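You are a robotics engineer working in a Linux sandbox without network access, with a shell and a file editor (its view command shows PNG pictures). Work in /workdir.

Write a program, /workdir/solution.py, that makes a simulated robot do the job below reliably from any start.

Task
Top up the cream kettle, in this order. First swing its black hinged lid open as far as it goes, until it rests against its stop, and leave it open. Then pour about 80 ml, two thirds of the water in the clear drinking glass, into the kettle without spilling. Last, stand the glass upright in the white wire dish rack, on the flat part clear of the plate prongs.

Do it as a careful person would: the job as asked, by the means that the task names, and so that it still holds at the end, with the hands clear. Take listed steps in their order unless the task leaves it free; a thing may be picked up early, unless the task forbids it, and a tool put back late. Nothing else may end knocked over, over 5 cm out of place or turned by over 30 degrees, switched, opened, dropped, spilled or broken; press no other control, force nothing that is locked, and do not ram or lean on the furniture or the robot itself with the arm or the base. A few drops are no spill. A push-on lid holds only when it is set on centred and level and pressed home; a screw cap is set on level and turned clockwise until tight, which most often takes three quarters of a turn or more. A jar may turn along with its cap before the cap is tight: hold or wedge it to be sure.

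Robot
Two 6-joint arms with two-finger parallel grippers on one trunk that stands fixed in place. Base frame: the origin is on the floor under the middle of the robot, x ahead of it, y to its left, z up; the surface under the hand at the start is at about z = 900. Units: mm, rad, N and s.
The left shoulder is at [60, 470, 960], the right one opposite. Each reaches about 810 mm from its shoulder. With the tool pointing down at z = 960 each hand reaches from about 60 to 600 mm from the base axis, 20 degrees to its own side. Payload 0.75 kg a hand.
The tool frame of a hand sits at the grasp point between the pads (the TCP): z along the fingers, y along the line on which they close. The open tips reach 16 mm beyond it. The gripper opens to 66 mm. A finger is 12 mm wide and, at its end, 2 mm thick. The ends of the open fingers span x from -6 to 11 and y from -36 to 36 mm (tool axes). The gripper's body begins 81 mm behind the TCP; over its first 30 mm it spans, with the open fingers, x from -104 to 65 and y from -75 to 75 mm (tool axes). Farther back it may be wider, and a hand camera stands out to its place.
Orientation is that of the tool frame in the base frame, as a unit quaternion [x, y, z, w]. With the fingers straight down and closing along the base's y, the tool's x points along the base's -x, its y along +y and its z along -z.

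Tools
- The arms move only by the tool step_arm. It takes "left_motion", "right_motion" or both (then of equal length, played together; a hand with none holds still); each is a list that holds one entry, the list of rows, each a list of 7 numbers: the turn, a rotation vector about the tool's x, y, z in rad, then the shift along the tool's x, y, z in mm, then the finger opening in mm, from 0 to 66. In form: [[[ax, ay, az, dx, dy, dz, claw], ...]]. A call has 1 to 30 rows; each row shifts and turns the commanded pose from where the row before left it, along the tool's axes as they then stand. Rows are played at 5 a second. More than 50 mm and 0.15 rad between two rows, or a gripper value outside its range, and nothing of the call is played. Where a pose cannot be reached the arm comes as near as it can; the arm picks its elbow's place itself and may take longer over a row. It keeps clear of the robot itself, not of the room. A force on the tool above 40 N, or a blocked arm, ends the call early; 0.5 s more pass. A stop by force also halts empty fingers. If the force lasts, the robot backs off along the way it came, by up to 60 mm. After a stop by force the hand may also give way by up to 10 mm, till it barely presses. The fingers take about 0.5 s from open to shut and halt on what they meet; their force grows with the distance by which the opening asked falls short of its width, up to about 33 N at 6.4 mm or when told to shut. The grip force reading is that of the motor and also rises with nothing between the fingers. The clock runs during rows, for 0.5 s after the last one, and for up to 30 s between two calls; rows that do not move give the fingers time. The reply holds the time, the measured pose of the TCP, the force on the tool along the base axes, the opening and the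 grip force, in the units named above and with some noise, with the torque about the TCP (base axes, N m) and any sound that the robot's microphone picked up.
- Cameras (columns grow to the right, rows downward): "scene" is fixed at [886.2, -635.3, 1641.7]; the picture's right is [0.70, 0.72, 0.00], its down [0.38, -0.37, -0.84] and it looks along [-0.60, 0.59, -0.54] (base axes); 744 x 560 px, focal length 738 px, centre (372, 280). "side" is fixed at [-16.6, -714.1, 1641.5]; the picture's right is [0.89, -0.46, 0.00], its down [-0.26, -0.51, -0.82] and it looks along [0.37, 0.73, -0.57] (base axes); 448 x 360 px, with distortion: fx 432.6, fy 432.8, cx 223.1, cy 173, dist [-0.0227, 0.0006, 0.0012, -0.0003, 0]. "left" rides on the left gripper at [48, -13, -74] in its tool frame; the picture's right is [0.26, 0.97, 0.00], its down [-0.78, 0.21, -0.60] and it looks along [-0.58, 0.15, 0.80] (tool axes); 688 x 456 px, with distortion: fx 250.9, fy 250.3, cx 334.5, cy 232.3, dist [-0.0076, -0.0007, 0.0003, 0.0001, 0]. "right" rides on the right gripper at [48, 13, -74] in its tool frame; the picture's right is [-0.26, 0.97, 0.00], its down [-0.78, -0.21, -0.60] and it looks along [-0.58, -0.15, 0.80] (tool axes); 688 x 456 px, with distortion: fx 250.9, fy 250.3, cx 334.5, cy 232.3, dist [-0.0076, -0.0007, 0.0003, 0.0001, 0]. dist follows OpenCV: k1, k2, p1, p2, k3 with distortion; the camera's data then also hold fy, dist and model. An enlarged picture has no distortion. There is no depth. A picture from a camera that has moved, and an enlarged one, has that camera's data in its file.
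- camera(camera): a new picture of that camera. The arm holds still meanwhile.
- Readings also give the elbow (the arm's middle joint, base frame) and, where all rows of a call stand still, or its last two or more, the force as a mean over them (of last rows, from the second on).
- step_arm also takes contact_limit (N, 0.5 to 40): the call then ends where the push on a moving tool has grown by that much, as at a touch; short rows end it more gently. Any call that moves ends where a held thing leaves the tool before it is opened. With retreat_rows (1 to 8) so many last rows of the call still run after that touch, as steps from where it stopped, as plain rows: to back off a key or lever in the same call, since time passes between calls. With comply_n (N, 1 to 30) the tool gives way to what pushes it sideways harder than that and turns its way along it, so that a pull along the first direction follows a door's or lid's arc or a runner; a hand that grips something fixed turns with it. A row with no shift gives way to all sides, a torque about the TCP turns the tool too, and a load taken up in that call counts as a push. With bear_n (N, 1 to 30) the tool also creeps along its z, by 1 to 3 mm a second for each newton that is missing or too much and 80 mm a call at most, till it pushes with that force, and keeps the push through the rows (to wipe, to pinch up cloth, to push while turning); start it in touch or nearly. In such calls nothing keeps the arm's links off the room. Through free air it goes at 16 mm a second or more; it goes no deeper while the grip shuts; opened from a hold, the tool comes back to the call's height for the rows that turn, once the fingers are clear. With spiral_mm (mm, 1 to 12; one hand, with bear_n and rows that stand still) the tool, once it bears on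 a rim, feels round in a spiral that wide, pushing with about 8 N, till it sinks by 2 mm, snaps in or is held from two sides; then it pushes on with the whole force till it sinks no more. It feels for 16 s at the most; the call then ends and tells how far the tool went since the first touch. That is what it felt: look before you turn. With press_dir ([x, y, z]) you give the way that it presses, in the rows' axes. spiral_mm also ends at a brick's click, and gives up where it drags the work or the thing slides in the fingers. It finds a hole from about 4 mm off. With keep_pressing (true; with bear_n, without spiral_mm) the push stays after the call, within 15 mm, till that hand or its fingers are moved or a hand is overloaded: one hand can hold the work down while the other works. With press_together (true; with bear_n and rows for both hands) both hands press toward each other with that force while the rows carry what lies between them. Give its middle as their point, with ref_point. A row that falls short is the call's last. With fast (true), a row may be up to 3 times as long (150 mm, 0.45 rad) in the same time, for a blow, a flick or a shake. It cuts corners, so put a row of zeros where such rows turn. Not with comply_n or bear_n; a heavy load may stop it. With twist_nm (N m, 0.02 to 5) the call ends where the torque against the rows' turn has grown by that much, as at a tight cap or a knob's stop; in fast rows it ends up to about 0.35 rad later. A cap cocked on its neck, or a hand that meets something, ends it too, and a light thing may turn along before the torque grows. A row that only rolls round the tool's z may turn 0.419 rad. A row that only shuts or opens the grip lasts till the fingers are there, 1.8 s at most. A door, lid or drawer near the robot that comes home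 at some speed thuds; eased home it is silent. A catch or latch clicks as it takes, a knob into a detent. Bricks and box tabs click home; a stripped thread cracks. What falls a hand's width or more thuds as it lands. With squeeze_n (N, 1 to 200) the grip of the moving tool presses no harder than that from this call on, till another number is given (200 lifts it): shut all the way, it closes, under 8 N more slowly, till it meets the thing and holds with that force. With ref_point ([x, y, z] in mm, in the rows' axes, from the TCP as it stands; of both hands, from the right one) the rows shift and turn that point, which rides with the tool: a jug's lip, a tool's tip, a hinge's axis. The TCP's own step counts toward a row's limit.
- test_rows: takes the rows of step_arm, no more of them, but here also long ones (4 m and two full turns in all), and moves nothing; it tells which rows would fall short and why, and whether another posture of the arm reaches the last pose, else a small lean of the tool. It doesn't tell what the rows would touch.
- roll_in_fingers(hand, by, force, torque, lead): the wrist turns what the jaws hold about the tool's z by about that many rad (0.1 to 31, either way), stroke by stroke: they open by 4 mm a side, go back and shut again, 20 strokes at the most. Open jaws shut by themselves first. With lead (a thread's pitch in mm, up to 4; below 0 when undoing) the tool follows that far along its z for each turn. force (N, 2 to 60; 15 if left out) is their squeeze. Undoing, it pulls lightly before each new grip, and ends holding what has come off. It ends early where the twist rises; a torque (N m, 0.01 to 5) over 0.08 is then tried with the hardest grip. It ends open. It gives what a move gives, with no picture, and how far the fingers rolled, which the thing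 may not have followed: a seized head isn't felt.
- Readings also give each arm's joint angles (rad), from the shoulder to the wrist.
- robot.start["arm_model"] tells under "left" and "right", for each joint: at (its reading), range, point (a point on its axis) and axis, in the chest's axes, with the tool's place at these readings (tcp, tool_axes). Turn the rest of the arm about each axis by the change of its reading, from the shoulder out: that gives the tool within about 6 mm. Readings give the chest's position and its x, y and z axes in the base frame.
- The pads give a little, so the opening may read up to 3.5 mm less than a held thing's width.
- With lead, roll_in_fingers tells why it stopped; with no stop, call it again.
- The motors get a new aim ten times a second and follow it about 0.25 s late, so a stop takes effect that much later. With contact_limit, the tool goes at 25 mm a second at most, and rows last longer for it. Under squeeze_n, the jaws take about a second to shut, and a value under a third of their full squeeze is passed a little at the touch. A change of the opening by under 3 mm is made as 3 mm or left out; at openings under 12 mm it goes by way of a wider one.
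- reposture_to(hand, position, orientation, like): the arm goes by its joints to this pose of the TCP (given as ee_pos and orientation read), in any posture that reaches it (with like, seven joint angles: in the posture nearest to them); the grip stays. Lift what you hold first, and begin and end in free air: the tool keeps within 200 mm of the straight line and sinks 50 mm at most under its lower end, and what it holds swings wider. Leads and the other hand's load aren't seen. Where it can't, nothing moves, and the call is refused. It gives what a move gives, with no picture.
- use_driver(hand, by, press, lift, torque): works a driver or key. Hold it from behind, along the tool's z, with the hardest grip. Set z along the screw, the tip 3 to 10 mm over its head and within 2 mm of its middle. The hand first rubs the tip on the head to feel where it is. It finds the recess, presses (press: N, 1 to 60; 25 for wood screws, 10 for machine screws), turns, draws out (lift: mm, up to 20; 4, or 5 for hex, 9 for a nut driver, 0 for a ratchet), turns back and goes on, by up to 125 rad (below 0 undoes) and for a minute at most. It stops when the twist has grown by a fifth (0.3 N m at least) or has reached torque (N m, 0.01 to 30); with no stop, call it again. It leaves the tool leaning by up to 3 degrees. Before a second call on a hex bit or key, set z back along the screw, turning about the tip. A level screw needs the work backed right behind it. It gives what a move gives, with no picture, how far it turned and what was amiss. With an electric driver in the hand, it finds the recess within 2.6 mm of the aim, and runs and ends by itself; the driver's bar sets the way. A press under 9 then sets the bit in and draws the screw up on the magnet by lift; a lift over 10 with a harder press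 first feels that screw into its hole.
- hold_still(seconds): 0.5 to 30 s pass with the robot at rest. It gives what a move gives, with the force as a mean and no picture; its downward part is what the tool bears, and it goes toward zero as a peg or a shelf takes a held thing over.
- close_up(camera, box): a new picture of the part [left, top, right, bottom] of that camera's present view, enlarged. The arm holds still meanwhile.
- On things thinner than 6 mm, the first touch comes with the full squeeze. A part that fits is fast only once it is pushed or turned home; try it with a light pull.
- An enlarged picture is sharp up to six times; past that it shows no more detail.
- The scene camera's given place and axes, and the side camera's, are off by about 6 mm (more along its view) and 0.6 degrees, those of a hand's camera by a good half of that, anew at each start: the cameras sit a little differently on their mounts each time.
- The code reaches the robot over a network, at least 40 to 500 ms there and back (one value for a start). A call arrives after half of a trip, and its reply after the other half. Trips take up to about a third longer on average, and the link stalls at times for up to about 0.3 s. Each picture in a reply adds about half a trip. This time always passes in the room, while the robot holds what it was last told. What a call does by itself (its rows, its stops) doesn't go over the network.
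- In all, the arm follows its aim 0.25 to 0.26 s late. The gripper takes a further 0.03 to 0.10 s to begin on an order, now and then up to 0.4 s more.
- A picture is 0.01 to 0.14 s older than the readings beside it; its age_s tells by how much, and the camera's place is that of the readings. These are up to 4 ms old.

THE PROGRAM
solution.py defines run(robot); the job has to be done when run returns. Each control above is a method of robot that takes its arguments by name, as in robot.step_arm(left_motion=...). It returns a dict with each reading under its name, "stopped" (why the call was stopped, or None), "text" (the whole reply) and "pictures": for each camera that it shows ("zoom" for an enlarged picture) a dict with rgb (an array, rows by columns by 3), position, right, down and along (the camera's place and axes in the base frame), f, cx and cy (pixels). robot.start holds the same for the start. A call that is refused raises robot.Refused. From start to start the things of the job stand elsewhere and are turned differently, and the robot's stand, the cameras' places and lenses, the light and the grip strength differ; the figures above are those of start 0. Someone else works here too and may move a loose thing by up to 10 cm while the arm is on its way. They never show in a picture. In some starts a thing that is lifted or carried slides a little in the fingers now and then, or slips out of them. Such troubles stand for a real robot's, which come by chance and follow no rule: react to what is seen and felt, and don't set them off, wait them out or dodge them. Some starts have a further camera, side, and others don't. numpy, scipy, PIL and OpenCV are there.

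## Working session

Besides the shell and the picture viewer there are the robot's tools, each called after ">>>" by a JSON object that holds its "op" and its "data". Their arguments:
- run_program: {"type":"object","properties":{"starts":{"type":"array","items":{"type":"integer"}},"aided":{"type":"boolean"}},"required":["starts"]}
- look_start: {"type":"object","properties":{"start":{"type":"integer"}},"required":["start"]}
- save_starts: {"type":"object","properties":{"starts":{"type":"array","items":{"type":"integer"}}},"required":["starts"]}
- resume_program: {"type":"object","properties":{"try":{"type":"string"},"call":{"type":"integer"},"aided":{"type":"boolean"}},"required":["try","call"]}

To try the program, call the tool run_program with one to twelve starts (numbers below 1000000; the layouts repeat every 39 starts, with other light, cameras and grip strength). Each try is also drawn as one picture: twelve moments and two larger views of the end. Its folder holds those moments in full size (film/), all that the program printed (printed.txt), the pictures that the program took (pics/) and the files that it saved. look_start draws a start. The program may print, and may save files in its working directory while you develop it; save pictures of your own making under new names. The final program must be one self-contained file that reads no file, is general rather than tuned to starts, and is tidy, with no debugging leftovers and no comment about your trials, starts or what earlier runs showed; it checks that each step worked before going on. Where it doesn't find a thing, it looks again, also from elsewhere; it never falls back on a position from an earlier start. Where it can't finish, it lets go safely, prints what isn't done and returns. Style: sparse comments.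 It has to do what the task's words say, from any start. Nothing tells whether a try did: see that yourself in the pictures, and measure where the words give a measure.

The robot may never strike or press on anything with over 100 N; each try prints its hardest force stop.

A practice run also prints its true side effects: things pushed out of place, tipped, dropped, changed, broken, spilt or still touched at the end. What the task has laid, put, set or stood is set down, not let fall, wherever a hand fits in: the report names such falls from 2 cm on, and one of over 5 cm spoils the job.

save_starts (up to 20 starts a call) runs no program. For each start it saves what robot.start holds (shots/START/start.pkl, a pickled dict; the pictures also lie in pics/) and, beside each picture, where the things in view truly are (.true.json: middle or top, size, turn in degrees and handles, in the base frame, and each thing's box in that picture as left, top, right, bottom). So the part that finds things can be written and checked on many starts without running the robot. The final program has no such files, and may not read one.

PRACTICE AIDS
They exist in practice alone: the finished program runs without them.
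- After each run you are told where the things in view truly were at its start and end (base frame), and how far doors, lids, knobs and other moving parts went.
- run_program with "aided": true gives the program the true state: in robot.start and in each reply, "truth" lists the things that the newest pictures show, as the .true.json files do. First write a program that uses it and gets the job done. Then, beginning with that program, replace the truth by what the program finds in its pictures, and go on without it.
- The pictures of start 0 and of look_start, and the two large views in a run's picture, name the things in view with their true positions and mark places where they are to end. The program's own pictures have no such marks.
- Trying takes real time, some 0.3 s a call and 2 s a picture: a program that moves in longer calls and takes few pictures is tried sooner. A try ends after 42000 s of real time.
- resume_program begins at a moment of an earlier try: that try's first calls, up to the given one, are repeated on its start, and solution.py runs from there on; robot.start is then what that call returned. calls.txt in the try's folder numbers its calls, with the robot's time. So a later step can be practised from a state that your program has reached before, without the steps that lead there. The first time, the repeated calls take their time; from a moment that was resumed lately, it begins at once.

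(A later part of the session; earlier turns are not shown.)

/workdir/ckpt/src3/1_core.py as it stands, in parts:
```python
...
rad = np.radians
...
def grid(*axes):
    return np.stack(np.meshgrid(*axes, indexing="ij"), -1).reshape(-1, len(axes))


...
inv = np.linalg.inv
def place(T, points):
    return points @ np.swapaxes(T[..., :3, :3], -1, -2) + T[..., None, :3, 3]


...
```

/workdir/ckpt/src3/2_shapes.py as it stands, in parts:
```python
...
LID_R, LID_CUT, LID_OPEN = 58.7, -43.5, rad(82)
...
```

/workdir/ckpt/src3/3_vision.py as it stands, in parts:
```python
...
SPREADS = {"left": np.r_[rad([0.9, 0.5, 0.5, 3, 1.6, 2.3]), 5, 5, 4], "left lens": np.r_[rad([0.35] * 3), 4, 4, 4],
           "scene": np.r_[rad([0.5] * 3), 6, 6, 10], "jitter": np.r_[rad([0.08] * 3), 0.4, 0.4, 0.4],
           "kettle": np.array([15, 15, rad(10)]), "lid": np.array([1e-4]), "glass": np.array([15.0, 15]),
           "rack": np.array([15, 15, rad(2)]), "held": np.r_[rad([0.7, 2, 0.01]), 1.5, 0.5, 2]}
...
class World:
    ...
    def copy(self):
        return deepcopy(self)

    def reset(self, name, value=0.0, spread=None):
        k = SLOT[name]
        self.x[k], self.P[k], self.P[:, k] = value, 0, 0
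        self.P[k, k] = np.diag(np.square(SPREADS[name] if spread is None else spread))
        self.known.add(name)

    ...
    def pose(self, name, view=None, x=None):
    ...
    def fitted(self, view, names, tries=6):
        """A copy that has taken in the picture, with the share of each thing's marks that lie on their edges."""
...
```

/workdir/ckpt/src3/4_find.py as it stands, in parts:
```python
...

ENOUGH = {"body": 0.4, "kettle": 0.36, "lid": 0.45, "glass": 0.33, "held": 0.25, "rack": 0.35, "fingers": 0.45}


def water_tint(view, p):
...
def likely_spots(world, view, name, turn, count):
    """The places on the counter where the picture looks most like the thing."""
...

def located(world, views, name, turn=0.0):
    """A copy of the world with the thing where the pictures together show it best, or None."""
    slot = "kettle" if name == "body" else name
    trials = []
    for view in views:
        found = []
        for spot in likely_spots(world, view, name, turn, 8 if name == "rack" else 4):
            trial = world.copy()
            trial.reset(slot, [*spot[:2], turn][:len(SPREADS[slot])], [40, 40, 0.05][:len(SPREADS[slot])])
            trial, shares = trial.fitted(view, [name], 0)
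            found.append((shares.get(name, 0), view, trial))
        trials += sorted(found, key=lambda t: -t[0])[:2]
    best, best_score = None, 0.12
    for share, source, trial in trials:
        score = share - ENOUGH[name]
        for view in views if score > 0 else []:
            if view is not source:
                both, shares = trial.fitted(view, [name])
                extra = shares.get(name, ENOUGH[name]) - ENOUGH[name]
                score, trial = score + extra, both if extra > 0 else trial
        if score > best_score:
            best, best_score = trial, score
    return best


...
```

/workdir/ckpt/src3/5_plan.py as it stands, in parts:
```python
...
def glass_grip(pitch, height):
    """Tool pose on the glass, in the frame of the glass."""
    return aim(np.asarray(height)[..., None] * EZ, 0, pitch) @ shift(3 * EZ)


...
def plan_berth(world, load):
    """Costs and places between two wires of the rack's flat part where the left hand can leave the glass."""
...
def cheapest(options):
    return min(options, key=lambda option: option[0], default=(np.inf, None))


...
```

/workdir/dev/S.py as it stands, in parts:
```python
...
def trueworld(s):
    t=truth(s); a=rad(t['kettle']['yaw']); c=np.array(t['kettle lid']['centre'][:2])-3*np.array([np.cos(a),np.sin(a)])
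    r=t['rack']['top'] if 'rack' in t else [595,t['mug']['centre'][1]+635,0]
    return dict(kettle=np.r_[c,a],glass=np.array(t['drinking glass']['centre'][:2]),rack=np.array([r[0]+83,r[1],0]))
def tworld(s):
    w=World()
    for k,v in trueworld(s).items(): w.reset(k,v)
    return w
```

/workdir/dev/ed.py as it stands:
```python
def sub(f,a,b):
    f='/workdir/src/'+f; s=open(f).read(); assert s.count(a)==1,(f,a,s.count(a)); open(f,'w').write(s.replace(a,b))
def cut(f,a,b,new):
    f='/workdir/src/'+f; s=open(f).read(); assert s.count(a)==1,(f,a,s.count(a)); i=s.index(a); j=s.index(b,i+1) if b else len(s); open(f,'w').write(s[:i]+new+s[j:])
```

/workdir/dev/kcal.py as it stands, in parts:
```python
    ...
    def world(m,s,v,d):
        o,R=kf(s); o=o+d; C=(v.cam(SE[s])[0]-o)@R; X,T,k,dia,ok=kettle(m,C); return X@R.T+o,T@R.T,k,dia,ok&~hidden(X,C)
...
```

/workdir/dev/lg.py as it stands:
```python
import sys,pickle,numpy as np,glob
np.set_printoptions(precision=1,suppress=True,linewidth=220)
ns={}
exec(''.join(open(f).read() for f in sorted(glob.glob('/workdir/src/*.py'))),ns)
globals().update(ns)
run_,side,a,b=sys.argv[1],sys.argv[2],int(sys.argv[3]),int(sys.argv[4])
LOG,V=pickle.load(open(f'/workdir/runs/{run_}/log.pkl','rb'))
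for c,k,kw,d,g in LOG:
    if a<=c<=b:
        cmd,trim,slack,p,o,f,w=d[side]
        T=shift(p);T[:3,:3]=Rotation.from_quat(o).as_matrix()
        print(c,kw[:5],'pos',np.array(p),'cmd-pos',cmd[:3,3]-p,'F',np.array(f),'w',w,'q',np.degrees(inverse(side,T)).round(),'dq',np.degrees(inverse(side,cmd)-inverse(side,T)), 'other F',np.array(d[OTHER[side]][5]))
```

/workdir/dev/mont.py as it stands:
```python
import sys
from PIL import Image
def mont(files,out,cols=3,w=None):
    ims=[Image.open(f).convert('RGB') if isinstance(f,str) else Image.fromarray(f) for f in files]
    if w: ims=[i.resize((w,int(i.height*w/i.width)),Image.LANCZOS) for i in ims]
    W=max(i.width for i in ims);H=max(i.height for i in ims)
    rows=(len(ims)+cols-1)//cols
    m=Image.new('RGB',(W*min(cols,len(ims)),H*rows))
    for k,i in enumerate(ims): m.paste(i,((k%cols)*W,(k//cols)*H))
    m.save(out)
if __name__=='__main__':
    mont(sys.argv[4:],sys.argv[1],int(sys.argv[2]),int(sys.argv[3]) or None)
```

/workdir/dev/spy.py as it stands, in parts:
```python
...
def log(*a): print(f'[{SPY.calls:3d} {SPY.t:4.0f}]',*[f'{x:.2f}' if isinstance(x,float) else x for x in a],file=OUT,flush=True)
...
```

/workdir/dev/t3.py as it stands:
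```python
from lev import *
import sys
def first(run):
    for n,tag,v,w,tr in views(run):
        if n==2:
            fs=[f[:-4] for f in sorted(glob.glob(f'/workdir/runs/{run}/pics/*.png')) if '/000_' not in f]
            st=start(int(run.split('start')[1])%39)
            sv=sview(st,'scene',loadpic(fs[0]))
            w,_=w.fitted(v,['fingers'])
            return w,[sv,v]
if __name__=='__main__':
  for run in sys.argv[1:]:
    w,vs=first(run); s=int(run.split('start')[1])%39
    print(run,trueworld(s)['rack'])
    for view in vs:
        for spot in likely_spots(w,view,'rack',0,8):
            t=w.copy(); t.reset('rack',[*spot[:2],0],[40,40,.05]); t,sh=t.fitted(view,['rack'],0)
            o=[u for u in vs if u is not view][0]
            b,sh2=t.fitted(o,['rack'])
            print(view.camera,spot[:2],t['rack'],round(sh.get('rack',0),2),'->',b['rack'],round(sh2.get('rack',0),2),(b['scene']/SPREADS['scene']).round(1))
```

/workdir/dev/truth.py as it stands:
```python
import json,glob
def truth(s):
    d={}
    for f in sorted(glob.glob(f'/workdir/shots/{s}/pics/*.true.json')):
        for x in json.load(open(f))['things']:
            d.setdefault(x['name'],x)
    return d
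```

```bash
cd /workdir/dev && cat slip.py; python slip.py 018 2>&1 | cut -c1-200 | head -60; grep -E "CYCLE| 35 | 190 | 50 " ../runs/019_start17/log.txt | cut -c1-150 | head -30
```

```text
from S import *
for f in sorted(sum([glob.glob(f'/workdir/runs/{a}_*/log.pkl') for a in sys.argv[1:]],[])):
    L=pickle.load(open(f,'rb'))[0]; out=[]
    for side in SHOULDER:
        prev=None; lastg=None
        for e in L:
            c,k,kw,d,g=e[:5]; cmd,trim,slack,p,o,F,w=d[side]
            if g is None: continue
            fresh=g is not lastg; lastg=g
            T=shift(p);T[:3,:3]=Rotation.from_quat(o).as_matrix()
            rel=place(inv(T),np.array([g['centre']]))[0]
            if 52<w<61 and norm(rel)<70:
                if prev is None: out.append(f'\n   {side[0]}{c} pitch{np.degrees(np.arcsin(-T[2,2])):.0f} h{p[2]-g["centre"][2]+56:.0f} w{w}')
                elif fresh and norm(rel-prev)>4.5: out.append(f'[{c} {(rel-prev).round()} z{g["centre"][2]-956:.0f} t{g["tilt"]} w{w}]')
                if fresh or prev is None: prev=rel
            elif prev is not None:
                if w<52: out.append(f'LOST {c}')
                prev=None
    print(f.split('/')[-2],*out)
018_start1 
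   l92 pitch34 h52 w56.0 [99 [-5. -6. -0.] z246 t1 w56.0] [100 [ 4.  4. -3.] z155 t2 w55.2] [105 [ 4. -4.  3.] z190 t39 w55.2] [113 [-4.  5. -4.] z157 t1 w55.2] [114 [-2. -4.  1.] z246 t1 w55.2] [115 
   l151 pitch61 h75 w58.8 [158 [9. 5. 6.] z149 t15 w57.2]
018_start10 
   l87 pitch12 h74 w56.2 [94 [-3. -5. -2.] z260 t2 w55.4] [95 [-2. -6. -4.] z255 t3 w54.7] [109 [ 9.  5. -1.] z204 t0 w54.7] [110 [5. 8. 3.] z46 t0 w54.7] 
   l148 pitch63 h72 w58.7 [149 [ 8. -1. 11.] z18 t1 w58.0] 
   l178 pitch63 h73 w57.6 LOST 185
018_start11 
   l88 pitch31 h61 w55.7 [95 [4. 3. 0.] z145 t1 w55.7] 
   l146 pitch58 h84 w57.4 [153 [-2. -6. -3.] z158 t16 w57.4]
018_start13 
   l87 pitch15 h64 w56.0 [94 [ 5. -1.  1.] z317 t0 w56.0] [95 [ 2.  4. -4.] z313 t0 w56.0] [96 [-5. -5. -3.] z164 t1 w56.0] [102 [11. -1. -2.] z203 t42 w55.3] [110 [-7.  1. -2.] z162 t1 w55.3] [111 [4
   l154 pitch54 h93 w58.3
018_start14 
   l79 pitch16 h62 w55.1 [85 [-6. -7. -1.] z337 t1 w55.1] [86 [13. -4.  2.] z364 t0 w55.1] [87 [5. 6. 3.] z159 t1 w54.8] [92 [-5.  2. -2.] z199 t42 w54.8] [99 [ 4. -2.  2.] z166 t2 w53.9] [100 [-5. -6
   l138 pitch61 h77 w57.7 [145 [ 5.  1. -0.] z197 t7 w57.4] [146 [7. 5. 9.] z148 t15 w57.1]
018_start15 
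   l77 pitch32 h59 w56.1 [84 [ 4. -2. -4.] z229 t6 w54.3] [85 [ 5. -2.  0.] z139 t7 w54.3] 
   l135 pitch60 h78 w57.4
018_start16 
   l99 pitch23 h66 w56.1 [107 [-4.  1. -8.] z241 t0 w56.1] [108 [-3.  1. -4.] z151 t1 w56.1] [114 [ 7. -2.  4.] z191 t43 w56.1] [122 [-6.  2. -3.] z153 t1 w56.1] [123 [ 2. -2.  4.] z245 t1 w56.1] [124
   l162 pitch60 h77 w57.3
018_start17 
   l86 pitch30 h66 w56.3 [98 [-8.  1. -4.] z178 t43 w56.3] [104 [ 8. -0.  3.] z144 t2 w56.3] 
   l144 pitch49 h92 w58.3 LOST 150
018_start18
018_start19 
   l158 pitch60 h83 w57.5 
   r94 pitch32 h53 w56.4
018_start20 
   l88 pitch34 h53 w56.2 [95 [ 6.  5. -4.] z193 t5 w54.4] [96 [ 9. -2.  2.] z152 t8 w54.4] [101 [-1.  4. -3.] z183 t38 w54.2] [109 [-5.  0. -3.] z151 t2 w54.2] 
   l146 pitch54 h91 w58.0 LOST 147 
   l173 pitch54 h91 w58.7
018_start28 
   l85 pitch15 h65 w55.8 
   l146 pitch46 h99 w57.6
[  9  283] CYCLE 0 [ 0.9  0.8 -3.7] 53.01 0 56.30
[ 11  286]  35 [-0.   0.8 -4.1] 52.27 1 56.30
[ 13  290]  190 [11.9  0.7 16.2] 75.74 2 58.30
[ 15  294]  50 [11.3  1.  16.5] 75.77 2 58.30
[ 28  316] CYCLE 1 [ 0.1  1.1 -3.7] 52.67 0 55.90
[ 30  319]  35 [ 0.2  0.3 -4.4] 52.09 0 55.90
[ 32  323]  190 [ 0.9 -0.  -4.7] 52.13 0 55.90
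[ 34  327]  50 [ 0.9  0.3 -5.7] 51.18 2 55.00
[ 47  348] CYCLE 2 [-0.9  0.9 -4.8] 51.28 0 55.20
[ 49  351]  35 [-1.   0.3 -5. ] 51.09 0 55.20
[ 51  355]  190 [-0.1 -0.7 -4.4] 51.90 0 55.20
[ 53  359]  50 [ 0.1  0.5 -7.3] 49.45 3 54.60
[ 66  380] CYCLE 3 [ 0.2  0.1 -2.4] 53.90 0 56.10
[ 68  383]  35 [ 0.9 -0.2 -2.5] 54.09 0 56.10
[ 70  387]  190 [ 0.7 -0.2 -2.4] 54.15 0 56.10
[ 72  392]  50 [ 0.7  0.1 -3. ] 53.63 0 56.10
[ 86  414] CYCLE 4 [ 0.7  0.8 -4.1] 52.55 0 55.40
[ 88  417]  35 [ 0.9  0.7 -4.4] 52.42 0 55.40
[ 90  421]  190 [ 1.5 -0.5 -5.1] 52.03 0 55.40
[ 92  425]  50 [ 0.5 -0.2 -6.3] 50.52 3 54.80
[106  447] CYCLE 5 [-0.3  0.1 -3.6] 52.63 0 55.70
[108  450]  35 [-0.5 -0.6 -3.9] 52.19 0 55.70
[110  454]  190 [ 0.1 -0.8 -4.1] 52.33 0 55.70
[112  459]  50 [-0.4 -0.  -3.5] 52.68 0 55.70
[127  483] CYCLE 6 [-0.5  0.1 -4.5] 51.67 0 55.20
[129  486]  35 [-0.4  0.2 -4.9] 51.36 1 55.20
[131  490]  190 [-0.3 -0.9 -4.7] 51.67 1 55.20
[133  494]  50 [-0.3  0.  -5. ] 51.34 0 55.20
```

```bash
cd /workdir/dev && cat dry.py; cat ed.py
```

```text
# kinematic dry run of the whole job: dry.py layouts... ; layout+100*k shifts kettle and glass at random
from S import *
GIVE[:]=0; SLACK[:]=0; SLACK_UNDER_LOAD[:]=0
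class Fake:
    class Refused(Exception): pass
    def __init__(s,st): s.start=st; s.T={k:ee(st,k) for k in SHOULDER}; s.w={k:66 for k in SHOULDER}; s.rows=0; s.calls=0; s.grab=0
    def reply(s):
        r={'stopped':None}; s.calls+=1
        for k,T in s.T.items(): r.update({k+'_ee_pos':T[:3,3],k+'_orientation':Rotation.from_matrix(T[:3,:3]).as_quat(),k+'_joint angles':[0]*7,k+'_gripper_width':s.w[k],k+'_wrist_force':[0,0,0]})
        return r
    def step_arm(s,**kw):
        for k,(rows,) in kw.items():
            k=k[:-7]
            for r in rows:
                s.T[k]=s.T[k]@twist(r[:6]); s.w[k]=r[6] if r[6] or not s.grab else s.grab; s.rows+=1
                q=inverse(k,s.T[k]); s.phantom(k,q); s.room=min(getattr(s,'room',9),joint_room(q))
        return s.reply()
    def phantom(s,k,q):
        last,push=s.__dict__.setdefault('fr'+k,[q,np.zeros(6)]); push=np.clip(push+(q-last)/rad(.15),-1,1); setattr(s,'fr'+k,[q,push])
        W=links(k,q+np.vstack([np.zeros(6),1e-4*np.eye(6)]))[1]; J=((W[1:4]-W[0])/.1).T
        F=norm(np.linalg.solve(J@J.T+.035**2*np.eye(3),J@(push[:3]*[.6,3.2,2.3])))
        import traceback
        n=[f.name for f in traceback.extract_stack()]; tag=[x for x in n if x in('swing_lid','pour','take','set_down','rack_glass','look_from','find')]; tag=(tag[-1][:4] if tag else '?')+'T'*('travel' in n)
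        P=s.__dict__.setdefault('ph',{}); P[tag]=max(P.get(tag,(0,0)),(round(F),round(np.degrees(q[2]))))
    def reposture_to(s,**kw): return s.reply()
class Dry(Job):
    def shoot(s,*a): return 1
    def view(s,*a): return 1
    def observe(s,v,names=THINGS): return list(names)
    def find(s,*names):
        for side,q in SEARCH_POSTURES[:1]: s.travel(side,np.array(q))
        for k in names: s.world.reset(k,s.true[k])
        s.world.reset('lid',0.0)
        for side in s.arms:
            s.park(OTHER[side])
            for roll in (.5,-.5): s.looks+=s.look_from(side,'kettle',roll) is not None
    def read_lid(s,v): s.world.reset('lid',LID_OPEN)
    def swing_lid(s): s.robot.grab=22; Job.swing_lid(s); s.robot.grab=56
    def pull_knob(s,side,at,shut): s.glide(side,at(np.linspace(0,LID_OPEN,9)),SLOW); s.world.reset('lid',LID_OPEN); s.note.append('lid:'+side[0])
    def press_on(s,side,d,l): s.glide(side,[shift(10*d)@s.tool(side)],SLOW); return True
    def check_hold(s,side): return 0
    def water(s): s.inspect_glass('left'); return 40 if s.poured else 120
    def pour(s,side,*a):
        c,p=cheapest(plan_pour(s.world,side,s.world.load(),*a)); Job.pour(s,side,*a); s.poured=True; s.note.append(f'pour:{side[0]} c{c:.0f} d{np.degrees(wrap(p[1]-p[0])):.0f} e{p[2]:.0f}')
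    def lift(s,side,pose,grip): s.note.append(f'{side[0]}({np.degrees(np.arcsin(-grip[2,2])):.0f},{grip[2,3]:.0f})'); return Job.lift(s,side,pose,grip)
def bare_spots(w,v):
    c=w.pose('glass')[:3,3]; p=c+vec(*grid(np.arange(-175,176,35),np.arange(-280,141,35)).T,0)
    return [c,*p[(p[:,0]>298)&(p[:,0]<w['rack'][0]-225)&(norm(p[:,:2]-w['kettle'][:2])>150)&(p[:,1]<w['rack'][1]+200)]]
import S; S.bare_spots=bare_spots; S.print=lambda *a:None
for a in map(int,sys.argv[1:]):
    r=Fake(start(a%100)); j=Dry(r); j.true=trueworld(a%100); j.note=[]; j.poured=False; j.looks=0; t0=time.process_time(); g=np.random.default_rng(a)
    while a>=100:
        t=trueworld(a%100); k=g.choice(['kettle','glass']); t[k][:2]+=g.uniform(50,100)*compass(g.uniform(0,7))[:2]
        if 290<t['glass'][0]<t['rack'][0]-205 and 325<t['kettle'][0]<470 and kettle_distance(place(inv(shift([*t['kettle'][:2],0])@spin(2,t['kettle'][2])),np.array([[*t['glass'],z] for z in (20,60,100)]))).min()>45: j.true=t; break
    try:
        for f in (j.survey,j.open_lid,j.top_up,j.rack_glass): f()
        res='ok'
    except Trouble as e: res=f'FAIL {f.__name__}: {e}'; pickle.dump((j.world.__dict__,{k:x.q for k,x in j.arms.items()}),open(f'/tmp/dry{a}.pkl','wb'))
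    print(a,res,*j.note,*[f'{k}={v[0]}@{v[1]}' for k,v in r.ph.items() if v[0]>=30],f'looks{j.looks} rows{r.rows} room{r.room:.2f} cpu{time.process_time()-t0:.0f}',flush=True)
def sub(f,a,b):
    f='/workdir/src/'+f; s=open(f).read(); assert s.count(a)==1,(f,a,s.count(a)); open(f,'w').write(s.replace(a,b))
def cut(f,a,b,new):
    f='/workdir/src/'+f; s=open(f).read(); assert s.count(a)==1,(f,a,s.count(a)); i=s.index(a); j=s.index(b,i+1) if b else len(s); open(f,'w').write(s[:i]+new+s[j:])
```

```bash
cd /workdir && awk -F'[][]' '{split($2,a," "); if (a[1]>=146 && a[1]<=187) print}' runs/018_start10/log.txt | grep -v "see " | cut -c1-260; cd dev; python lg.py 018_start10 left 176 187 | cut -c1-200;  python lg.py 018_start17 left 143 152 | cut -c1-200; python lg.py 018_start20 left 145 149 | cut -c1-200
```

```text
[148  273] grip left -> 58.70 cpu 0 K [ 3. -2.] 0 lid 81.80 82 G [ 4.  -0.6] [399.0, 257.0, 956.0] 0
[158  286] press_on left 65 -> True cpu 0 K [ 3. -2.] 0 lid 81.80 82 H [ 3.9 -2.2 -0.2] tilt 0 0.60 [0.3 0.4] [ -1.9  -0.4 -13. ]
[160  289] grip left -> 65.90 cpu 0 K [ 3. -2.] 0 lid 81.80 82 G [ 2.9 -1.2] [401.0, 258.0, 956.0] 0
[160  289] drop_hold left -> None cpu 0 K [ 3. -2.] 0 lid 81.80 82 G [ 2.9 -1.2] [401.0, 258.0, 956.0] 0
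[160  289] lift left -> False cpu 2 K [ 3. -2.] 0 lid 81.80 82 G [ 2.9 -1.2] [401.0, 258.0, 956.0] 0
[166  294] bare_spots -> 12 cpu 0
[173  304]   settle left 3 [-0.   0.2 -0.2 -0.2  0.1  0.3] [ 0.2 -0.1  0.4 -0.2 -0.1  0.4] [0.6 0.9 1.5 0.4 1.3 0.3]
[178  312] grip left -> 57.60 cpu 0 K [ 2. -2.] 0 lid 81.80 82 G [ 2.5 -3.7] [402.0, 260.0, 956.0] 0
[182  314] lift left -> True cpu 2 K [ 2. -2.] 0 lid 81.80 82 H [ 3.1 -2.5 -0.2] tilt 0 0.50 [0.5 0.5] [-1.3 -0.3 -0.4]
[184  314] take left -> None cpu 7 K [ 2. -2.] 0 lid 81.80 82 H [ 2.1 -1.6 -2. ] tilt 0 0.50 [0.5 0.6] [-1.3 -0.3 -0.4]
[184  314] fetch rack -> left cpu 10 K [ 2. -2.] 0 lid 81.80 82 H [ 2.1 -1.6 -2. ] tilt 0 0.50 [0.5 0.6] [-1.3 -0.3 -0.4]
[185  321] REPLY stopped in row 8 (left hand): the held thing left the tool; the commanded pose is now the measured one
[185  321] rack_glass TROUBLE the left arm was stopped (stopped in row 8 (left hand): the held thing left the tool; the commanded pose is now the measured one)
[186  322] resync left -> None cpu 0
[187  323] grip left -> 0.00 cpu 0 K [ 2. -2.] 0 lid 81.80 82 H [-51.4  51.3 141.5] tilt 85 0.60 [0.5 0.6] [-1.3 -0.3 -0.4]
176 left_ pos [405.8 261.7 972.3] cmd-pos [ 3.  -3.  17.3] F [-2.7  1.3 -6.4] w 65.9 q [-31.  -4. 117.   1.  41.   3.] dq [-0.2 -1.8 -0.6  0.2 -0.6 -0.5] other F [-0.1  0.1 -1.3]
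177 left_ pos [407.  261.4 972.7] cmd-pos [ 0.2 -0.8  9.5] F [ 5.1 -5.4  2.4] w 65.9 q [-31.  -5. 117.   1.  41.   3.] dq [-0.2 -1.1 -0.3  0.3  0.2 -0.6] other F [ 0.  -0.9  0.2]
178 left_ pos [406.8 261.5 972.9] cmd-pos [ 0.4 -0.9  9.3] F [-0.7  0.4  0. ] w 57.6 q [-31.  -4. 117.   0.  41.   3.] dq [-0.3 -1.1 -0.2  0.6 -0.1 -0.9] other F [-0.3  0.1 -0.5]
179 left_ pos [ 404.1  260.7 1008.9] cmd-pos [ 2.1 -1.1 19.6] F [  0.6   1.8 -11.8] w 57.6 q [-32.  -7. 112.   2.  48.   1.] dq [ 0.1 -1.8 -1.1 -0.2  0.2  0.1] other F [ 0.2 -0.7 -0.2]
185 left_ pos [ 405.8  259.5 1088. ] cmd-pos [52.1 57.1 90.1] F [ 1.7 -2.3  1.5] w 0.0 q [-32.  -9.  99.   2.  62.   1.] dq [  4.    3.6 -18.6  14.1  11.3 -21.3] other F [ 0.3 -0.2 -0.6]
186 hand pos [ 405.9  259.5 1088.1] cmd-pos [-0.1  0.  -0.1] F [-6.2  2.3 -5.9] w 0.0 q [-32.  -9.  99.   2.  62.   1.] dq [-0. -0.  0.  0. -0. -0.] other F [0.2 0.  0.8]
187 left_ pos [ 406.   259.5 1088.4] cmd-pos [-0.2  0.3 10.8] F [ 2.3 -2.   0. ] w 0.0 q [-32.  -9.  99.   2.  62.   1.] dq [ 0.1 -1.1 -0.4 -0.1 -0.3  0.1] other F [-0.1 -0.9 -0.5]
143 left_ pos [426.7 179.4 992.9] cmd-pos [ 0.6 -1.  11.9] F [-2.4  2.8 -5.2] w 65.6 q [-38.   0. 113.  -3.  26.   2.] dq [-0.2 -1.2 -0.1  0.5 -0.5 -0.4] other F [ 0.8 -0.2  0.4]
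144 left_ pos [427.2 179.1 993.4] cmd-pos [ 0.1 -0.7 11.4] F [-0.4 -0.1  0.4] w 58.3 q [-38.   0. 113.  -3.  26.   2.] dq [-0.1 -1.2 -0.2  0.4 -0.2 -0.3] other F [-0.1 -1.2 -0.3]
145 left_ pos [ 426.8  179.6 1029. ] cmd-pos [-0.5 -2.  25.4] F [  1.5  -0.1 -12.4] w 58.3 q [-38.  -2. 108.  -2.  32.   2.] dq [-0.2 -2.2 -1.   0.  -0.1 -0.1] other F [-0.4  0.5  0.2]
150 left_ pos [ 425.5  179.2 1124.5] cmd-pos [81.3 86.7 68.7] F [-1.7  1.9 -3.3] w 0.0 q [-38.  -5.  93.  -2.  50.   2.] dq [ 13.9   3.  -13.8   0.3   4.6  -0.5] other F [-0.9  0.5 -0.2]
151 hand pos [ 425.3  179.  1124.6] cmd-pos [ 0.2  0.2 -0.1] F [-1.6  1.7 -5.6] w 0.0 q [-38.  -5.  93.  -2.  50.   1.] dq [ 0.   0.   0.   0.  -0.   0.2] other F [ 0.5  0.  -0.2]
152 left_ pos [ 425.6  178.8 1125.1] cmd-pos [-1.7  1.  13.1] F [ 1.8 -2.6  0.5] w 0.0 q [-38.  -5.  93.  -2.  50.   1.] dq [ 0.  -1.1 -0.5 -0.1 -0.1  0.2] other F [-0.1  0.   0.5]
145 left_ pos [431.8 228.  990.8] cmd-pos [ 1.7  0.1 10.7] F [-2.6  2.3 -3.6] w 66.0 q [-33.  -2. 114.  -2.  33.   1.] dq [ 0.2 -1.  -0.3 -0.2 -0.2  0.3] other F [-0.4 -0.5 -0.3]
146 left_ pos [432.  227.8 991. ] cmd-pos [ 1.5  0.3 10.5] F [-2.2 -0.6  0.1] w 58.0 q [-33.  -2. 114.  -2.  33.   1.] dq [ 0.1 -1.1 -0.3  0.2 -0.2 -0.2] other F [ 0.2  0.  -0.9]
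147 left_ pos [ 432.4  228.6 1032.5] cmd-pos [ 0.8 -0.9 17.1] F [-1.9  1.7 -2.1] w 0.0 q [-33.  -5. 109.  -1.  39.  -0.] dq [ 0.2 -1.4 -0.8 -0.8  0.   1. ] other F [-0.2 -0.5 -0.3]
148 hand pos [ 432.3  228.7 1032.6] cmd-pos [ 0.1 -0.1 -0.1] F [-3.8  3.7 -7.2] w 0.0 q [-33.  -5. 109.  -1.  39.  -0.] dq [-0.  0. -0.  0. -0. -0.] other F [0.4 0.7 0. ]
149 left_ pos [ 432.8  228.7 1033.4] cmd-pos [ 0.9  0.2 12.2] F [ 2.1 -0.8 -1.3] w 0.0 q [-33.  -5. 109.  -1.  39.  -0.] dq [ 0.1 -1.1 -0.4 -0.2 -0.3  0.3] other F [1.1 0.  0. ]
```

```bash
cd /workdir/dev && cat > t5.py <<'E'
from S import *
import collections
print(collections.Counter(tuple(trueworld(s)['rack'][:2]) for s in range(39)))
for s in map(int,sys.argv[1:]):
    w=tworld(s); w.reset('lid',LID_OPEN); print(s,w['rack'])
    for h in (48,55,62,70,78,86):
        o=[]
        for p in (45,50,55,60,65,70,75,80):
            c,b=cheapest(plan_berth(w,inv(glass_grip(rad(p),h))))
            o.append(f'{p}:'+(f'{c:3.0f}({b[0]:.0f},{b[1]:.0f},{np.degrees(b[2]):.0f})' if b is not None else '-').ljust(17))
        print(' h',h,*o)
E
python t5.py 1 13 20 17
```

```text
Counter({(np.float64(678.0), np.float64(310.0)): 17, (np.float64(678.0), np.float64(260.0)): 6, (np.float64(678.0), np.float64(210.0)): 4, (np.float64(678.0), np.float64(360.0)): 4, (np.float64(728.0), np.float64(260.0)): 3, (np.float64(728.0), np.float64(360.0)): 2, (np.float64(678.0), np.float64(110.0)): 1, (np.float64(778.0), np.float64(310.0)): 1, (np.float64(778.0), np.float64(210.0)): 1})
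1 [678. 310.   0.]
 h 48 45:-                 50:-                 55:-                 60:-                 65: 27(-60,130,35)   70: 14(-60,130,35)   75: 16(-60,100,25)   80: 20(-70,100,25)  
 h 55 45:-                 50:-                 55:-                 60: 31(-60,40,-55)   65: 16(-60,130,35)   70: 11(-60,130,35)   75: 16(-60,100,25)   80: 19(-70,100,25)  
 h 62 45:-                 50: 45(-60,10,-65)   55: 26(-60,40,-65)   60: 19(-60,130,35)   65: 11(-60,130,35)   70: 12(-60,130,35)   75: 13(-70,100,25)   80: 13(-80,100,-5)  
 h 70 45: 37(-60,10,-65)   50: 21(-60,10,-65)   55: 19(-60,40,-65)   60: 14(-60,130,35)   65: 11(-60,130,35)   70: 11(-70,130,25)   75:  7(-80,100,-5)   80: 12(-80,100,-5)  
 h 78 45: 21(-60,10,-65)   50: 19(-60,10,-65)   55: 17(-60,100,35)   60: 10(-60,130,35)   65:  8(-60,130,25)   70:  4(-80,100,-5)   75:  7(-80,100,-5)   80: 15(-80,100,-5)  
 h 86 45: 17(-60,10,-65)   50: 14(-60,10,-65)   55: 10(-60,100,35)   60:  7(-60,130,35)   65:  4(-80,40,-5)    70:  5(-80,100,-5)   75:  8(-80,100,-5)   80: 18(-80,100,-5)  
13 [678. 110.   0.]
 h 48 45:-                 50:-                 55:-                 60:-                 65: 54(-60,100,-50)  70: 72(-70,100,-50)  75:-                 80:-                
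 h 55 45:-                 50:-                 55: 77(-60,70,-70)   60: 41(-60,100,-50)  65: 41(-60,100,-50)  70: 78(-70,100,-50)  75: 74(-80,130,-0)   80:-                
 h 62 45:-                 50: 58(-60,70,-70)   55: 37(-60,100,-60)  60: 33(-60,100,-50)  65: 45(-60,100,-50)  70: 55(-80,130,-0)   75: 64(-80,130,-0)   80:-                
 h 70 45: 45(-60,70,-70)   50: 33(-60,70,-60)   55: 30(-60,100,-60)  60: 31(-60,100,-50)  65: 42(-80,130,-0)   70: 36(-80,130,-0)   75: 69(-80,130,-0)   80:-                
 h 78 45: 27(-60,70,-70)   50: 26(-60,100,-60)  55: 26(-60,100,-50)  60: 29(-60,100,-50)  65: 24(-80,100,-10)  70: 38(-80,130,-0)   75: 76(-80,130,-10)  80:-                
 h 86 45: 26(-60,70,-60)   50: 21(-60,100,-60)  55: 19(-60,100,-50)  60: 14(-80,100,-10)  65: 20(-80,100,-10)  70: 38(-80,130,-10)  75:-                 80:-                
20 [728. 260.   0.]
 h 48 45:-                 50:-                 55:-                 60:-                 65: 68(-60,130,23)   70:-                 75:-                 80:-                
 h 55 45:-                 50:-                 55:-                 60: 54(-60,130,33)   65: 72(-60,130,23)   70: 95(-60,130,13)   75: 81(-80,130,-7)   80:-                
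 h 62 45:-                 50:-                 55: 53(-60,100,-47)  60: 52(-60,130,33)   65: 68(-60,130,23)   70: 57(-80,130,3)    75: 71(-80,130,3)    80:-                
 h 70 45: 75(-60,70,-67)   50: 48(-60,70,-57)   55: 48(-60,130,33)   60: 53(-60,130,33)   65: 42(-80,100,-7)   70: 35(-80,130,3)    75:-                 80:-                
 h 78 45: 40(-60,70,-57)   50: 46(-60,100,-57)  55: 42(-60,130,33)   60: 30(-80,100,-7)   65: 22(-80,100,-7)   70: 35(-80,100,-7)   75:-                 80:-                
 h 86 45: 37(-60,70,-57)   50: 37(-80,40,-7)    55: 22(-80,100,-7)   60: 13(-80,100,-7)   65: 17(-80,100,-7)   70: 41(-80,130,3)    75:-                 80:-                
17 [778. 310.   0.]
 h 48 45:-                 50:-                 55:-                 60:-                 65:-                 70:-                 75:-                 80:-                
 h 55 45:-                 50:-                 55:-                 60:-                 65:-                 70:-                 75:-                 80:-                
 h 62 45:-                 50:-                 55:-                 60:-                 65:-                 70:-                 75:-                 80:-                
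 h 70 45:-                 50:-                 55:-                 60:-                 65:-                 70:-                 75:-                 80:-                
 h 78 45:-                 50:-                 55:-                 60: 63(-80,130,-3)   65:-                 70:-                 75:-                 80:-                
 h 86 45:-                 50: 42(-80,130,-3)   55: 37(-80,130,-3)   60: 60(-80,100,-3)   65:-                 70:-                 75:-                 80:-                
```

```bash
cd /workdir && for s in 1 10 11 13 14 15 16 17 19 20 28; do echo "== $s $(grep Poured runs/018_start$s/printed.txt)"; awk '/ pour |set_down/{p=0} /plan_pour/{p=1} p' runs/018_start$s/log.txt | grep -E "plan_pour|check_hold" | head -3 | sed -e 's/cpu.*H \[/H [/' -e 's/^.*\] \(check_hold\|plan_pour\)/\1/' | cut -c1-150; done
```

```text
== 1 Poured 73 of 125 ml.
plan_pour left -> [(9, -75, 18)] cpu 0
check_hold left -> 3.56 H [ 2.2 -4.1 -0.1] tilt 2 1.30 [ 0.2 -2.4] [-3.4  1.   0.6]
check_hold left -> 4.07 H [ 2.  -3.6 -1.4] tilt 39 40.40 [-0.5 -1.6] [-3.8  0.9  1. ]
== 10 Poured 77 of 120 ml.
plan_pour left -> [(38, 75, 30)] cpu 0
check_hold left -> 5.84 H [ 3.  -2.7 -3.5] tilt 3 3.10 [-0.6 -3.3] [-0.8  0.3 -5.8]
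check_hold left -> 4.91 H [ 3.5 -1.5 -1.9] tilt 42 42.10 [-0.4 -3.5] [-3.2 -0.1 -3.7]
== 11 Poured 75 of 120 ml.
plan_pour left -> [(8, -45, 8)] cpu 0
check_hold left -> 2.37 H [-9.6  4.2 -1.4] tilt 1 0.40 [-0.3  0.9] [-2.4 -0.1  0.1]
check_hold left -> 3.51 H [-10.5   4.   -0.7] tilt 42 41.90 [-0.6  0.2] [-2.8 -0.1  2.1]
== 13 Poured 74 of 120 ml.
plan_pour left -> [(16, -75, 30)] cpu 0
check_hold left -> 1.82 H [ 1.3 -1.9 -0.5] tilt 1 1.20 [-0.3 -0.5] [ 1.7 -0.1 -0.5]
check_hold left -> 3.14 H [-1.2 -3.3 -0.9] tilt 42 42.40 [-0.6 -1.1] [-3.1  0.1 -0.7]
== 14 Poured 84 of 120 ml.
plan_pour left -> [(28, 75, 30)] cpu 0
check_hold left -> 5.75 H [ 1.6 -4.6  3.6] tilt 1 0.80 [ 0.5 -1. ] [ 0.6 -0.6  5.7]
check_hold left -> 5.36 H [ 0.4 -2.7  0.5] tilt 42 42.70 [1.  2.4] [-2.2 -1.4  4.7]
== 15 Poured 74 of 119 ml.
plan_pour left -> [(8, 45, 8)] cpu 0
check_hold left -> 6.61 H [ 2.4 -4.1  1.8] tilt 7 5.50 [ 2.  -5.5] [-6.6  0.  -0.7]
check_hold left -> 8.40 H [ 3.3 -2.9 -0.2] tilt 42 42.20 [ 3.2 -5. ] [-8.4 -0.1  0. ]
== 16 Poured 77 of 121 ml.
plan_pour left -> [(9, -75, 18)] cpu 0
check_hold left -> 3.25 H [-0.9 -0.9 -0.4] tilt 1 0.70 [ 0.1 -0.2] [-0.8  0.1 -3.1]
check_hold left -> 4.24 H [-1.9 -1.  -2.6] tilt 43 42.70 [-0.1  0.8] [-1.8  0.  -3.8]
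== 17 Poured 79 of 121 ml.
plan_pour left -> [(8, -60, 8)] cpu 0
check_hold left -> 5.62 H [ 2.1 -4.   4.5] tilt 1 0.90 [-0.2 -0.5] [ 3.9 -0.9  3.9]
check_hold left -> 4.07 H [ 0.5 -5.3  0.4] tilt 43 42.80 [-0.3  0.4] [ 3.1 -0.6  2.6]
== 19 Poured 86 of 121 ml.
plan_pour right -> [(8, 60, 8)] cpu 0
check_hold right -> 3.05 H [ 3.9 -0.1  1.4] tilt 7 6.30 [-1.2 -6.8] [-2.1 -0.7  2.1]
check_hold right -> 3.63 H [ 1.3  2.8 -0.2] tilt 44 42.10 [-2.5 -9.5] [-0.5 -0.3  3.6]
== 20 Poured 68 of 119 ml.
plan_pour left -> [(9, -75, 18)] cpu 0
check_hold left -> 5.23 H [ 2.  -5.6  8.1] tilt 8 5.90 [ 0.1 -5.6] [-3.6  0.6  3.7]
check_hold left -> 4.21 H [ 0.3 -8.5  1.7] tilt 38 40.00 [-1.8 -9. ] [-4.   0.9  1.1]
== 28 Poured 81 of 121 ml.
plan_pour left -> [(19, 60, 30)] cpu 0
check_hold left -> 4.23 H [-0.4 -2.  -2.6] tilt 1 0.80 [ 1.2 -1.4] [-1.1  0.3 -4.1]
check_hold left -> 2.29 H [-1.4 -2.2 -2.2] tilt 44 42.80 [ 1.1 -1.1] [-1.5  0.6 -1.6]
```

```bash
cd /workdir && for r in runs/017_* runs/018_*; do echo "$(basename $r): $(grep -E 'see [0-9]+ (left|right)\* inspect_glass' $r/log.txt | awk '{print $NF}' | tr '\n' ' ') | $(grep -E 'see [0-9]+ scene\* inspect_glass' $r/log.txt | awk '{print $NF}' | tr '\n' ' ')" | cut -c1-220; done
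```

```text
017_start1:  | 
017_start13:  | 
017_start17: 0.61 0.62 0.61 0.61 0.60  | 0.69 0.69 0.69 0.69 0.69 
017_start23: 0.60 0.61 0.63 0.63 0.61  | 0.64 0.65 0.65 0.65 0.66 
017_start28: 0.67 0.66 0.65 0.66  | 0.61 0.62 0.70 0.67 
017_start3: 0.66 0.67 0.68 0.69  | 0.68 0.65 0.68 0.68 
017_start4: 0.60 0.60 0.60 0.61  | inspect_glass 0.68 inspect_glass inspect_glass 
017_start6: 0.65 0.66 0.63 0.63  | 0.58 0.56 0.58 0.60 
018_start1: 0.69 0.68 0.69 0.70  | 0.80 0.78 0.78 0.78 
018_start10: 0.70 0.71 0.71 0.73 0.73 0.12!  | 0.69 0.69 0.76 0.75 0.76 0.16! 
018_start11: 0.58 0.58 0.63 0.65  | 0.71 0.71 0.70 0.69 
018_start13: 0.56 0.59 0.59 0.58  | 0.70 0.70 0.70 0.70 
018_start14: 0.54 0.55 0.56 0.57  | 0.60 0.60 0.64 0.64 
018_start15: 0.68 0.66 0.70 0.69  | 0.66 0.66 0.67 0.67 
018_start16: 0.62 0.63 0.61 0.62  | 0.57 0.58 0.60 0.59 
018_start17: 0.61 0.63 0.60 0.61 0.09! 0.01! 0.11! 0.10! 0.11! 0.09! 0.12! 0.13! 0.12! 0.10! 0.10! 0.12! 0.11! 0.12! 0.10! 0.09! 0.11! 0.11! 0.11! 0.11! 0.12! 0.13! 0.14! 0.11! 0.09! 0.11! 0.12! 0.12! 0.12! 0.10! 0.09! 0
018_start18: 0.04! 0.07! 0.07! 0.08! 0.08! 0.07! 0.07! 0.07! 0.07! 0.08! 0.07! 0.08! 0.07! 0.07! 0.07! 0.07! 0.07! 0.07! 0.07! 0.07! 0.07! 0.07! 0.07! 0.08! 0.07! 0.07! 0.07! 0.07! 0.06! 0.07! 0.07! 0.07! 0.06! 0.06! 0.0
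018_start19: 0.22! 0.71 0.71 0.70 0.71  | 0.14! 0.66 0.66 0.68 0.69 
018_start20: 0.66 0.65 0.70 0.70 0.13! 0.69  | 0.55 0.55 0.54 0.55 0.03! 0.57 
018_start28: 0.66 0.67 0.65 0.64  | 0.60 0.58 0.67 0.67 
```

```bash
cd /workdir/dev && cat > e1.py <<'E'
from ed import *
cut('4_find.py','def located(','    best, best_score','''def located(world, views, name, turn=0.0):
    """A copy of the world with the thing where the pictures together show it best, or None."""
    slot = "kettle" if name == "body" else name

    def tried(view, spots):
        for spot in spots:
            trial = world.copy()
            trial.reset(slot, [*spot[:2], turn][:len(SPREADS[slot])], [40, 40, 0.05][:len(SPREADS[slot])])
            trial, shares = trial.fitted(view, [name], 0)
            yield shares.get(name, 0), view, trial

    trials = []
    for view in views:
        found = sorted(tried(view, likely_spots(world, view, name, turn, 8 if name == "rack" else 4)), key=lambda t: -t[0])
        for _ in range(2 if name == "rack" and found else 0):  # its wires repeat, so a fit may be some wires off
            found = sorted([*found, *tried(view, place(found[0][2].pose(name), RACK_ECHOES))], key=lambda t: -t[0])
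        trials += found[:2]
''')
sub('4_find.py','''"fingers": 0.45}
''','''"fingers": 0.45}
RACK_ECHOES = np.array([[0, y, 0] for y in (-90, -60, -30, 30, 60, 90)] + [[x, y, 0] for x in (-55, 55) for y in (-25, 0, 25)])
''')
E
python e1.py && cat > t4.py <<'E'
from t3 import *
import os
runs=[r for r in sorted(os.listdir('../runs')) if r[:3] in sys.argv[1:] and os.path.exists(f'../runs/{r}/log.pkl')]
for run in runs:
    try: w,vs=first(run)
    except Exception as e: print(run,'x',e); continue
    s=int(run.split('start')[1])%39; tr=trueworld(s)['rack']; t=time.process_time()
    r=located(w,vs,'rack',0); o=[]
    for v in vs:
        r1=located(w,[v],'rack',0); o+=[None if r1 is None else (r1['rack']-tr)[:2].round()]
    print(run,(r['rack']-tr).round(),(r['scene']/SPREADS['scene']).round(1),o,f'{time.process_time()-t:.0f}s',flush=True)
E
(python t4.py 012 013 > /tmp/a.txt & python t4.py 018 > /tmp/b.txt; wait; cat /tmp/a.txt /tmp/b.txt)
```

```text
012_start0 [-8. -5.  0.] [-1.1  0.6 -0.3  0.3 -0.3 -0. ] [array([-11.,  -7.]), array([-5., 64.])] 25s
012_start13 [-4. -3.  0.] [-0.   0.3 -0.8 -0.2  0.5  0.3] [array([-3., -0.]), array([-1.,  1.])] 33s
012_start2 [8. 9. 0.] [-0.3 -0.6  0.1  0.   0.3 -0.5] [array([11., 11.]), array([  7., -54.])] 32s
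012_start9 [4. 6. 0.] [-0.2  0.9 -0.6 -0.5 -0.1 -0.4] [array([1., 5.]), None] 33s
013_start1 [4. 0. 0.] [-0.3 -0.   0.3  0.3 -0.1 -0.1] [array([5., 3.]), array([ 2., -6.])] 25s
013_start2 [8. 9. 0.] [-0.3 -0.6  0.1  0.   0.3 -0.5] [array([11., 11.]), array([  8., -55.])] 37s
013_start3 [3. 1. 0.] [ 1.2 -0.5  0.6  0.2 -0.3  0.5] [array([4., 6.]), array([ 2., -5.])] 29s
013_start4 [ 3.  4. -0.] [ 0.7  0.2 -0.2 -0.5  0.9  0.8] [array([ 1., -2.]), array([-1., -4.])] 43s
013_start5 [-2. -0.  0.] [-0.6  0.1  0.3  0.2  0.4 -0.5] [array([-8.,  4.]), array([1., 6.])] 43s
013_start6 [ 2.  1. -0.] [-0.3  0.7  0.7  0.6  0.4  0.2] [array([-11.,  -2.]), array([  4., -28.])] 27s
018_start1 [4. 1. 0.] [-0.3 -0.   0.3  0.3 -0.  -0.1] [array([5., 3.]), array([ 3., -5.])] 32s
018_start10 [ 4. -2.  0.] [ 0.1 -0.9  0.5 -0.4 -0.3 -0. ] [array([ 0., -1.]), None] 37s
018_start11 [-9.  5.  0.] [ 0.4 -0.5  1.4  0.5  0.5  0.1] [array([-15.,  11.]), None] 31s
018_start13 [-5. -3.  0.] [-0.   0.2 -0.8 -0.2  0.5  0.3] [array([-3., -0.]), array([0., 2.])] 34s
018_start14 [ 1. -3. -0.] [-0.2  0.5 -0.2  0.3  0.1 -0.5] [array([-3.,  1.]), array([3., 1.])] 33s
018_start15 [ 2.  1. -0.] [-0.4  0.9 -0.5 -0.   0.3 -0.1] [array([-3.,  4.]), None] 24s
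018_start16 [-4. -2.  0.] [-1.   0.3 -0.1 -0.   0.5 -0.9] [array([-10.,   2.]), array([-1., -7.])] 24s
018_start17 [ 6.  1. -0.] [ 0.6 -0.4 -0.2 -0.3  0.1 -0.1] [array([14., -3.]), array([ 4., -1.])] 42s
018_start18 [-1. -1.  0.] [-1.9 -0.3  0.   0.1  1.3  0.7] [array([  4., -52.]), array([1., 8.])] 45s
018_start19 [-0.  3.  0.] [-0.5  0.2 -0.2  0.2  0.3 -0.3] [array([1., 7.]), array([-0.,  2.])] 32s
018_start20 [-1. -2. -0.] [-0.7 -0.5  0.7  0.1  0.4  0.7] [array([-3.,  0.]), array([ -3., -12.])] 17s
018_start28 [3. 3. 0.] [ 0.3  0.1  0.2  0.3  0.4 -0.3] [array([6., 2.]), array([-1., -4.])] 18s
```

```bash
cd /workdir/dev && cat > e1.py <<'E'
from ed import *
sub('4_find.py','''        for _ in range(2 if name == "rack" and found else 0):  # its wires repeat, so a fit may be some wires off
            found = sorted([*found, *tried(view, place(found[0][2].pose(name), RACK_ECHOES))], key=lambda t: -t[0])
''','''        reached = 0.2
        while name == "rack" and found and found[0][0] > reached + 0.04:  # its wires repeat, so a fit may be some wires off
            reached = found[0][0]
            found = sorted([*found, *tried(view, place(found[0][2].pose(name), RACK_ECHOES))], key=lambda t: -t[0])
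''')
sub('4_find.py','''np.array([[0, y, 0] for y in (-90, -60, -30, 30, 60, 90)] + [[x, y, 0] for x in (-55, 55) for y in (-25, 0, 25)])''',
'''np.vstack([grid([0], np.arange(-90, 91, 15), [0]), grid([-55, 55], [-25, 0, 25], [0])])''')
E
python e1.py; (python t4.py 012 013 > /tmp/a.txt & python t4.py 018 > /tmp/b.txt; wait; cat /tmp/a.txt /tmp/b.txt)
```

```text
012_start0 [-8. -5.  0.] [-1.1  0.6 -0.3  0.3 -0.3 -0. ] [array([-11.,  -7.]), None] 15s
012_start13 [-4. -3.  0.] [-0.   0.3 -0.8 -0.2  0.5  0.4] [array([-3., -1.]), array([-1.,  1.])] 24s
012_start2 [8. 9. 0.] [-0.3 -0.6  0.1  0.   0.3 -0.5] [array([11., 12.]), array([  7., -81.])] 36s
012_start9 [4. 6. 0.] [-0.2  0.9 -0.6 -0.5 -0.1 -0.4] [array([1., 5.]), array([  1., -17.])] 31s
013_start1 [ 4. -0.  0.] [-0.3  0.   0.3  0.3 -0.1 -0.1] [array([5., 3.]), array([ 2., -9.])] 34s
013_start2 [8. 9. 0.] [-0.3 -0.6  0.1  0.   0.3 -0.5] [array([11., 11.]), array([  8., -81.])] 30s
013_start3 [3. 1. 0.] [ 1.2 -0.5  0.6  0.2 -0.3  0.5] [array([5., 6.]), array([ 2., -5.])] 31s
013_start4 [ 3.  4. -0.] [ 0.7  0.2 -0.2 -0.5  0.9  0.8] [array([ 1., -2.]), array([-1., -4.])] 31s
013_start5 [-2. -0.  0.] [-0.6  0.1  0.3  0.2  0.4 -0.5] [array([-8.,  4.]), array([1., 5.])] 26s
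013_start6 [ 2.  1. -0.] [-0.3  0.7  0.7  0.5  0.4  0.1] [array([-11.,  -2.]), array([  4., -28.])] 24s
018_start1 [4. 0. 0.] [-0.3 -0.   0.3  0.3 -0.1 -0.1] [array([5., 3.]), array([ 2., -8.])] 27s
018_start10 [ 4. -2.  0.] [ 0.1 -0.9  0.5 -0.4 -0.3 -0. ] [array([ 0., -1.]), None] 30s
018_start11 [-9.  5.  0.] [ 0.4 -0.6  1.4  0.5  0.5  0.1] [array([-15.,  12.]), None] 25s
018_start13 [-5. -3.  0.] [-0.   0.2 -0.8 -0.3  0.5  0.3] [array([-3., -1.]), array([-0.,  2.])] 29s
018_start14 [ 1. -3. -0.] [-0.2  0.5 -0.2  0.3  0.1 -0.5] [array([-3.,  1.]), array([3., 1.])] 34s
018_start15 [ 2.  1. -0.] [-0.4  0.9 -0.5 -0.   0.3 -0.1] [array([-3.,  4.]), None] 17s
018_start16 [-4. -2.  0.] [-1.   0.3 -0.1 -0.   0.5 -0.9] [array([-10.,   2.]), array([-1., -7.])] 28s
018_start17 [ 7.  2. -0.] [ 0.6 -0.4 -0.2 -0.2  0.1 -0.1] [array([14., -3.]), array([4., 0.])] 29s
018_start18 [-1. -1.  0.] [-1.9 -0.3  0.   0.1  1.3  0.7] [array([  4., -52.]), array([1., 8.])] 35s
018_start19 [-1.  3.  0.] [-0.5  0.2 -0.2  0.2  0.3 -0.3] [array([0., 8.]), array([-1., -0.])] 29s
018_start20 [-1. -2. -0.] [-0.7 -0.5  0.7  0.1  0.4  0.7] [array([-3.,  0.]), array([ -3., -12.])] 15s
018_start28 [3. 3. 0.] [ 0.3  0.1  0.2  0.3  0.4 -0.3] [array([7., 2.]), array([-2., -2.])] 14s
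```

```bash
cd /workdir/dev && cat > t6.py <<'E'
from t3 import *
w,vs=first('018_start18'); v=vs[0]
for y in range(240,380,10):
    o=[]
    for sp,tr in ((40,0),(40,6),(8,0),(8,2)):
        t0=time.process_time(); t=w.copy(); t.reset('rack',[682,y,0],[sp,sp,.05]); t,sh=t.fitted(v,['rack'],tr); o+=[t['rack'][:2].round(),round(float(sh['rack']),2),f'{time.process_time()-t0:.1f}s']
    print(y,*o)
E
python t6.py
```

```text
240 [662. 239.] 0.19 0.1s [682. 309.] 0.85 0.9s [677. 238.] 0.18 0.1s [683. 246.] 0.58 0.4s
250 [695. 274.] 0.27 0.1s [682. 310.] 0.85 0.9s [688. 258.] 0.27 0.1s [684. 263.] 0.65 0.4s
260 [649. 221.] 0.27 0.1s [682. 310.] 0.85 0.9s [667. 243.] 0.24 0.1s [683. 268.] 0.65 0.4s
270 [678. 265.] 0.2 0.1s [682. 311.] 0.85 0.9s [689. 279.] 0.28 0.1s [683. 274.] 0.65 0.4s
280 [695. 298.] 0.29 0.1s [681. 311.] 0.85 0.8s [688. 286.] 0.29 0.1s [685. 295.] 0.85 0.4s
290 [660. 309.] 0.26 0.1s [682. 339.] 0.64 0.9s [679. 297.] 0.27 0.1s [684. 300.] 0.85 0.4s
300 [693. 313.] 0.3 0.1s [682. 340.] 0.64 0.8s [687. 306.] 0.3 0.1s [683. 306.] 0.85 0.4s
310 [694. 314.] 0.3 0.1s [681. 313.] 0.85 0.9s [687. 312.] 0.3 0.1s [682. 311.] 0.85 0.4s
320 [669. 333.] 0.19 0.1s [679. 260.] 0.58 0.9s [679. 324.] 0.19 0.1s [681. 317.] 0.85 0.4s
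330 [646. 288.] 0.31 0.1s [679. 261.] 0.57 0.9s [666. 312.] 0.28 0.1s [680. 322.] 0.85 0.4s
340 [695. 380.] 0.27 0.1s [684. 416.] 0.53 0.8s [689. 353.] 0.27 0.1s [682. 341.] 0.64 0.4s
350 [647. 313.] 0.44 0.1s [683. 417.] 0.53 0.8s [666. 330.] 0.43 0.1s [681. 346.] 0.64 0.4s
360 [647. 314.] 0.44 0.1s [683. 417.] 0.53 0.8s [665. 335.] 0.42 0.1s [680. 352.] 0.64 0.4s
370 [696. 374.] 0.27 0.1s [681. 372.] 0.55 0.9s [687. 372.] 0.27 0.1s [682. 371.] 0.55 0.4s
```

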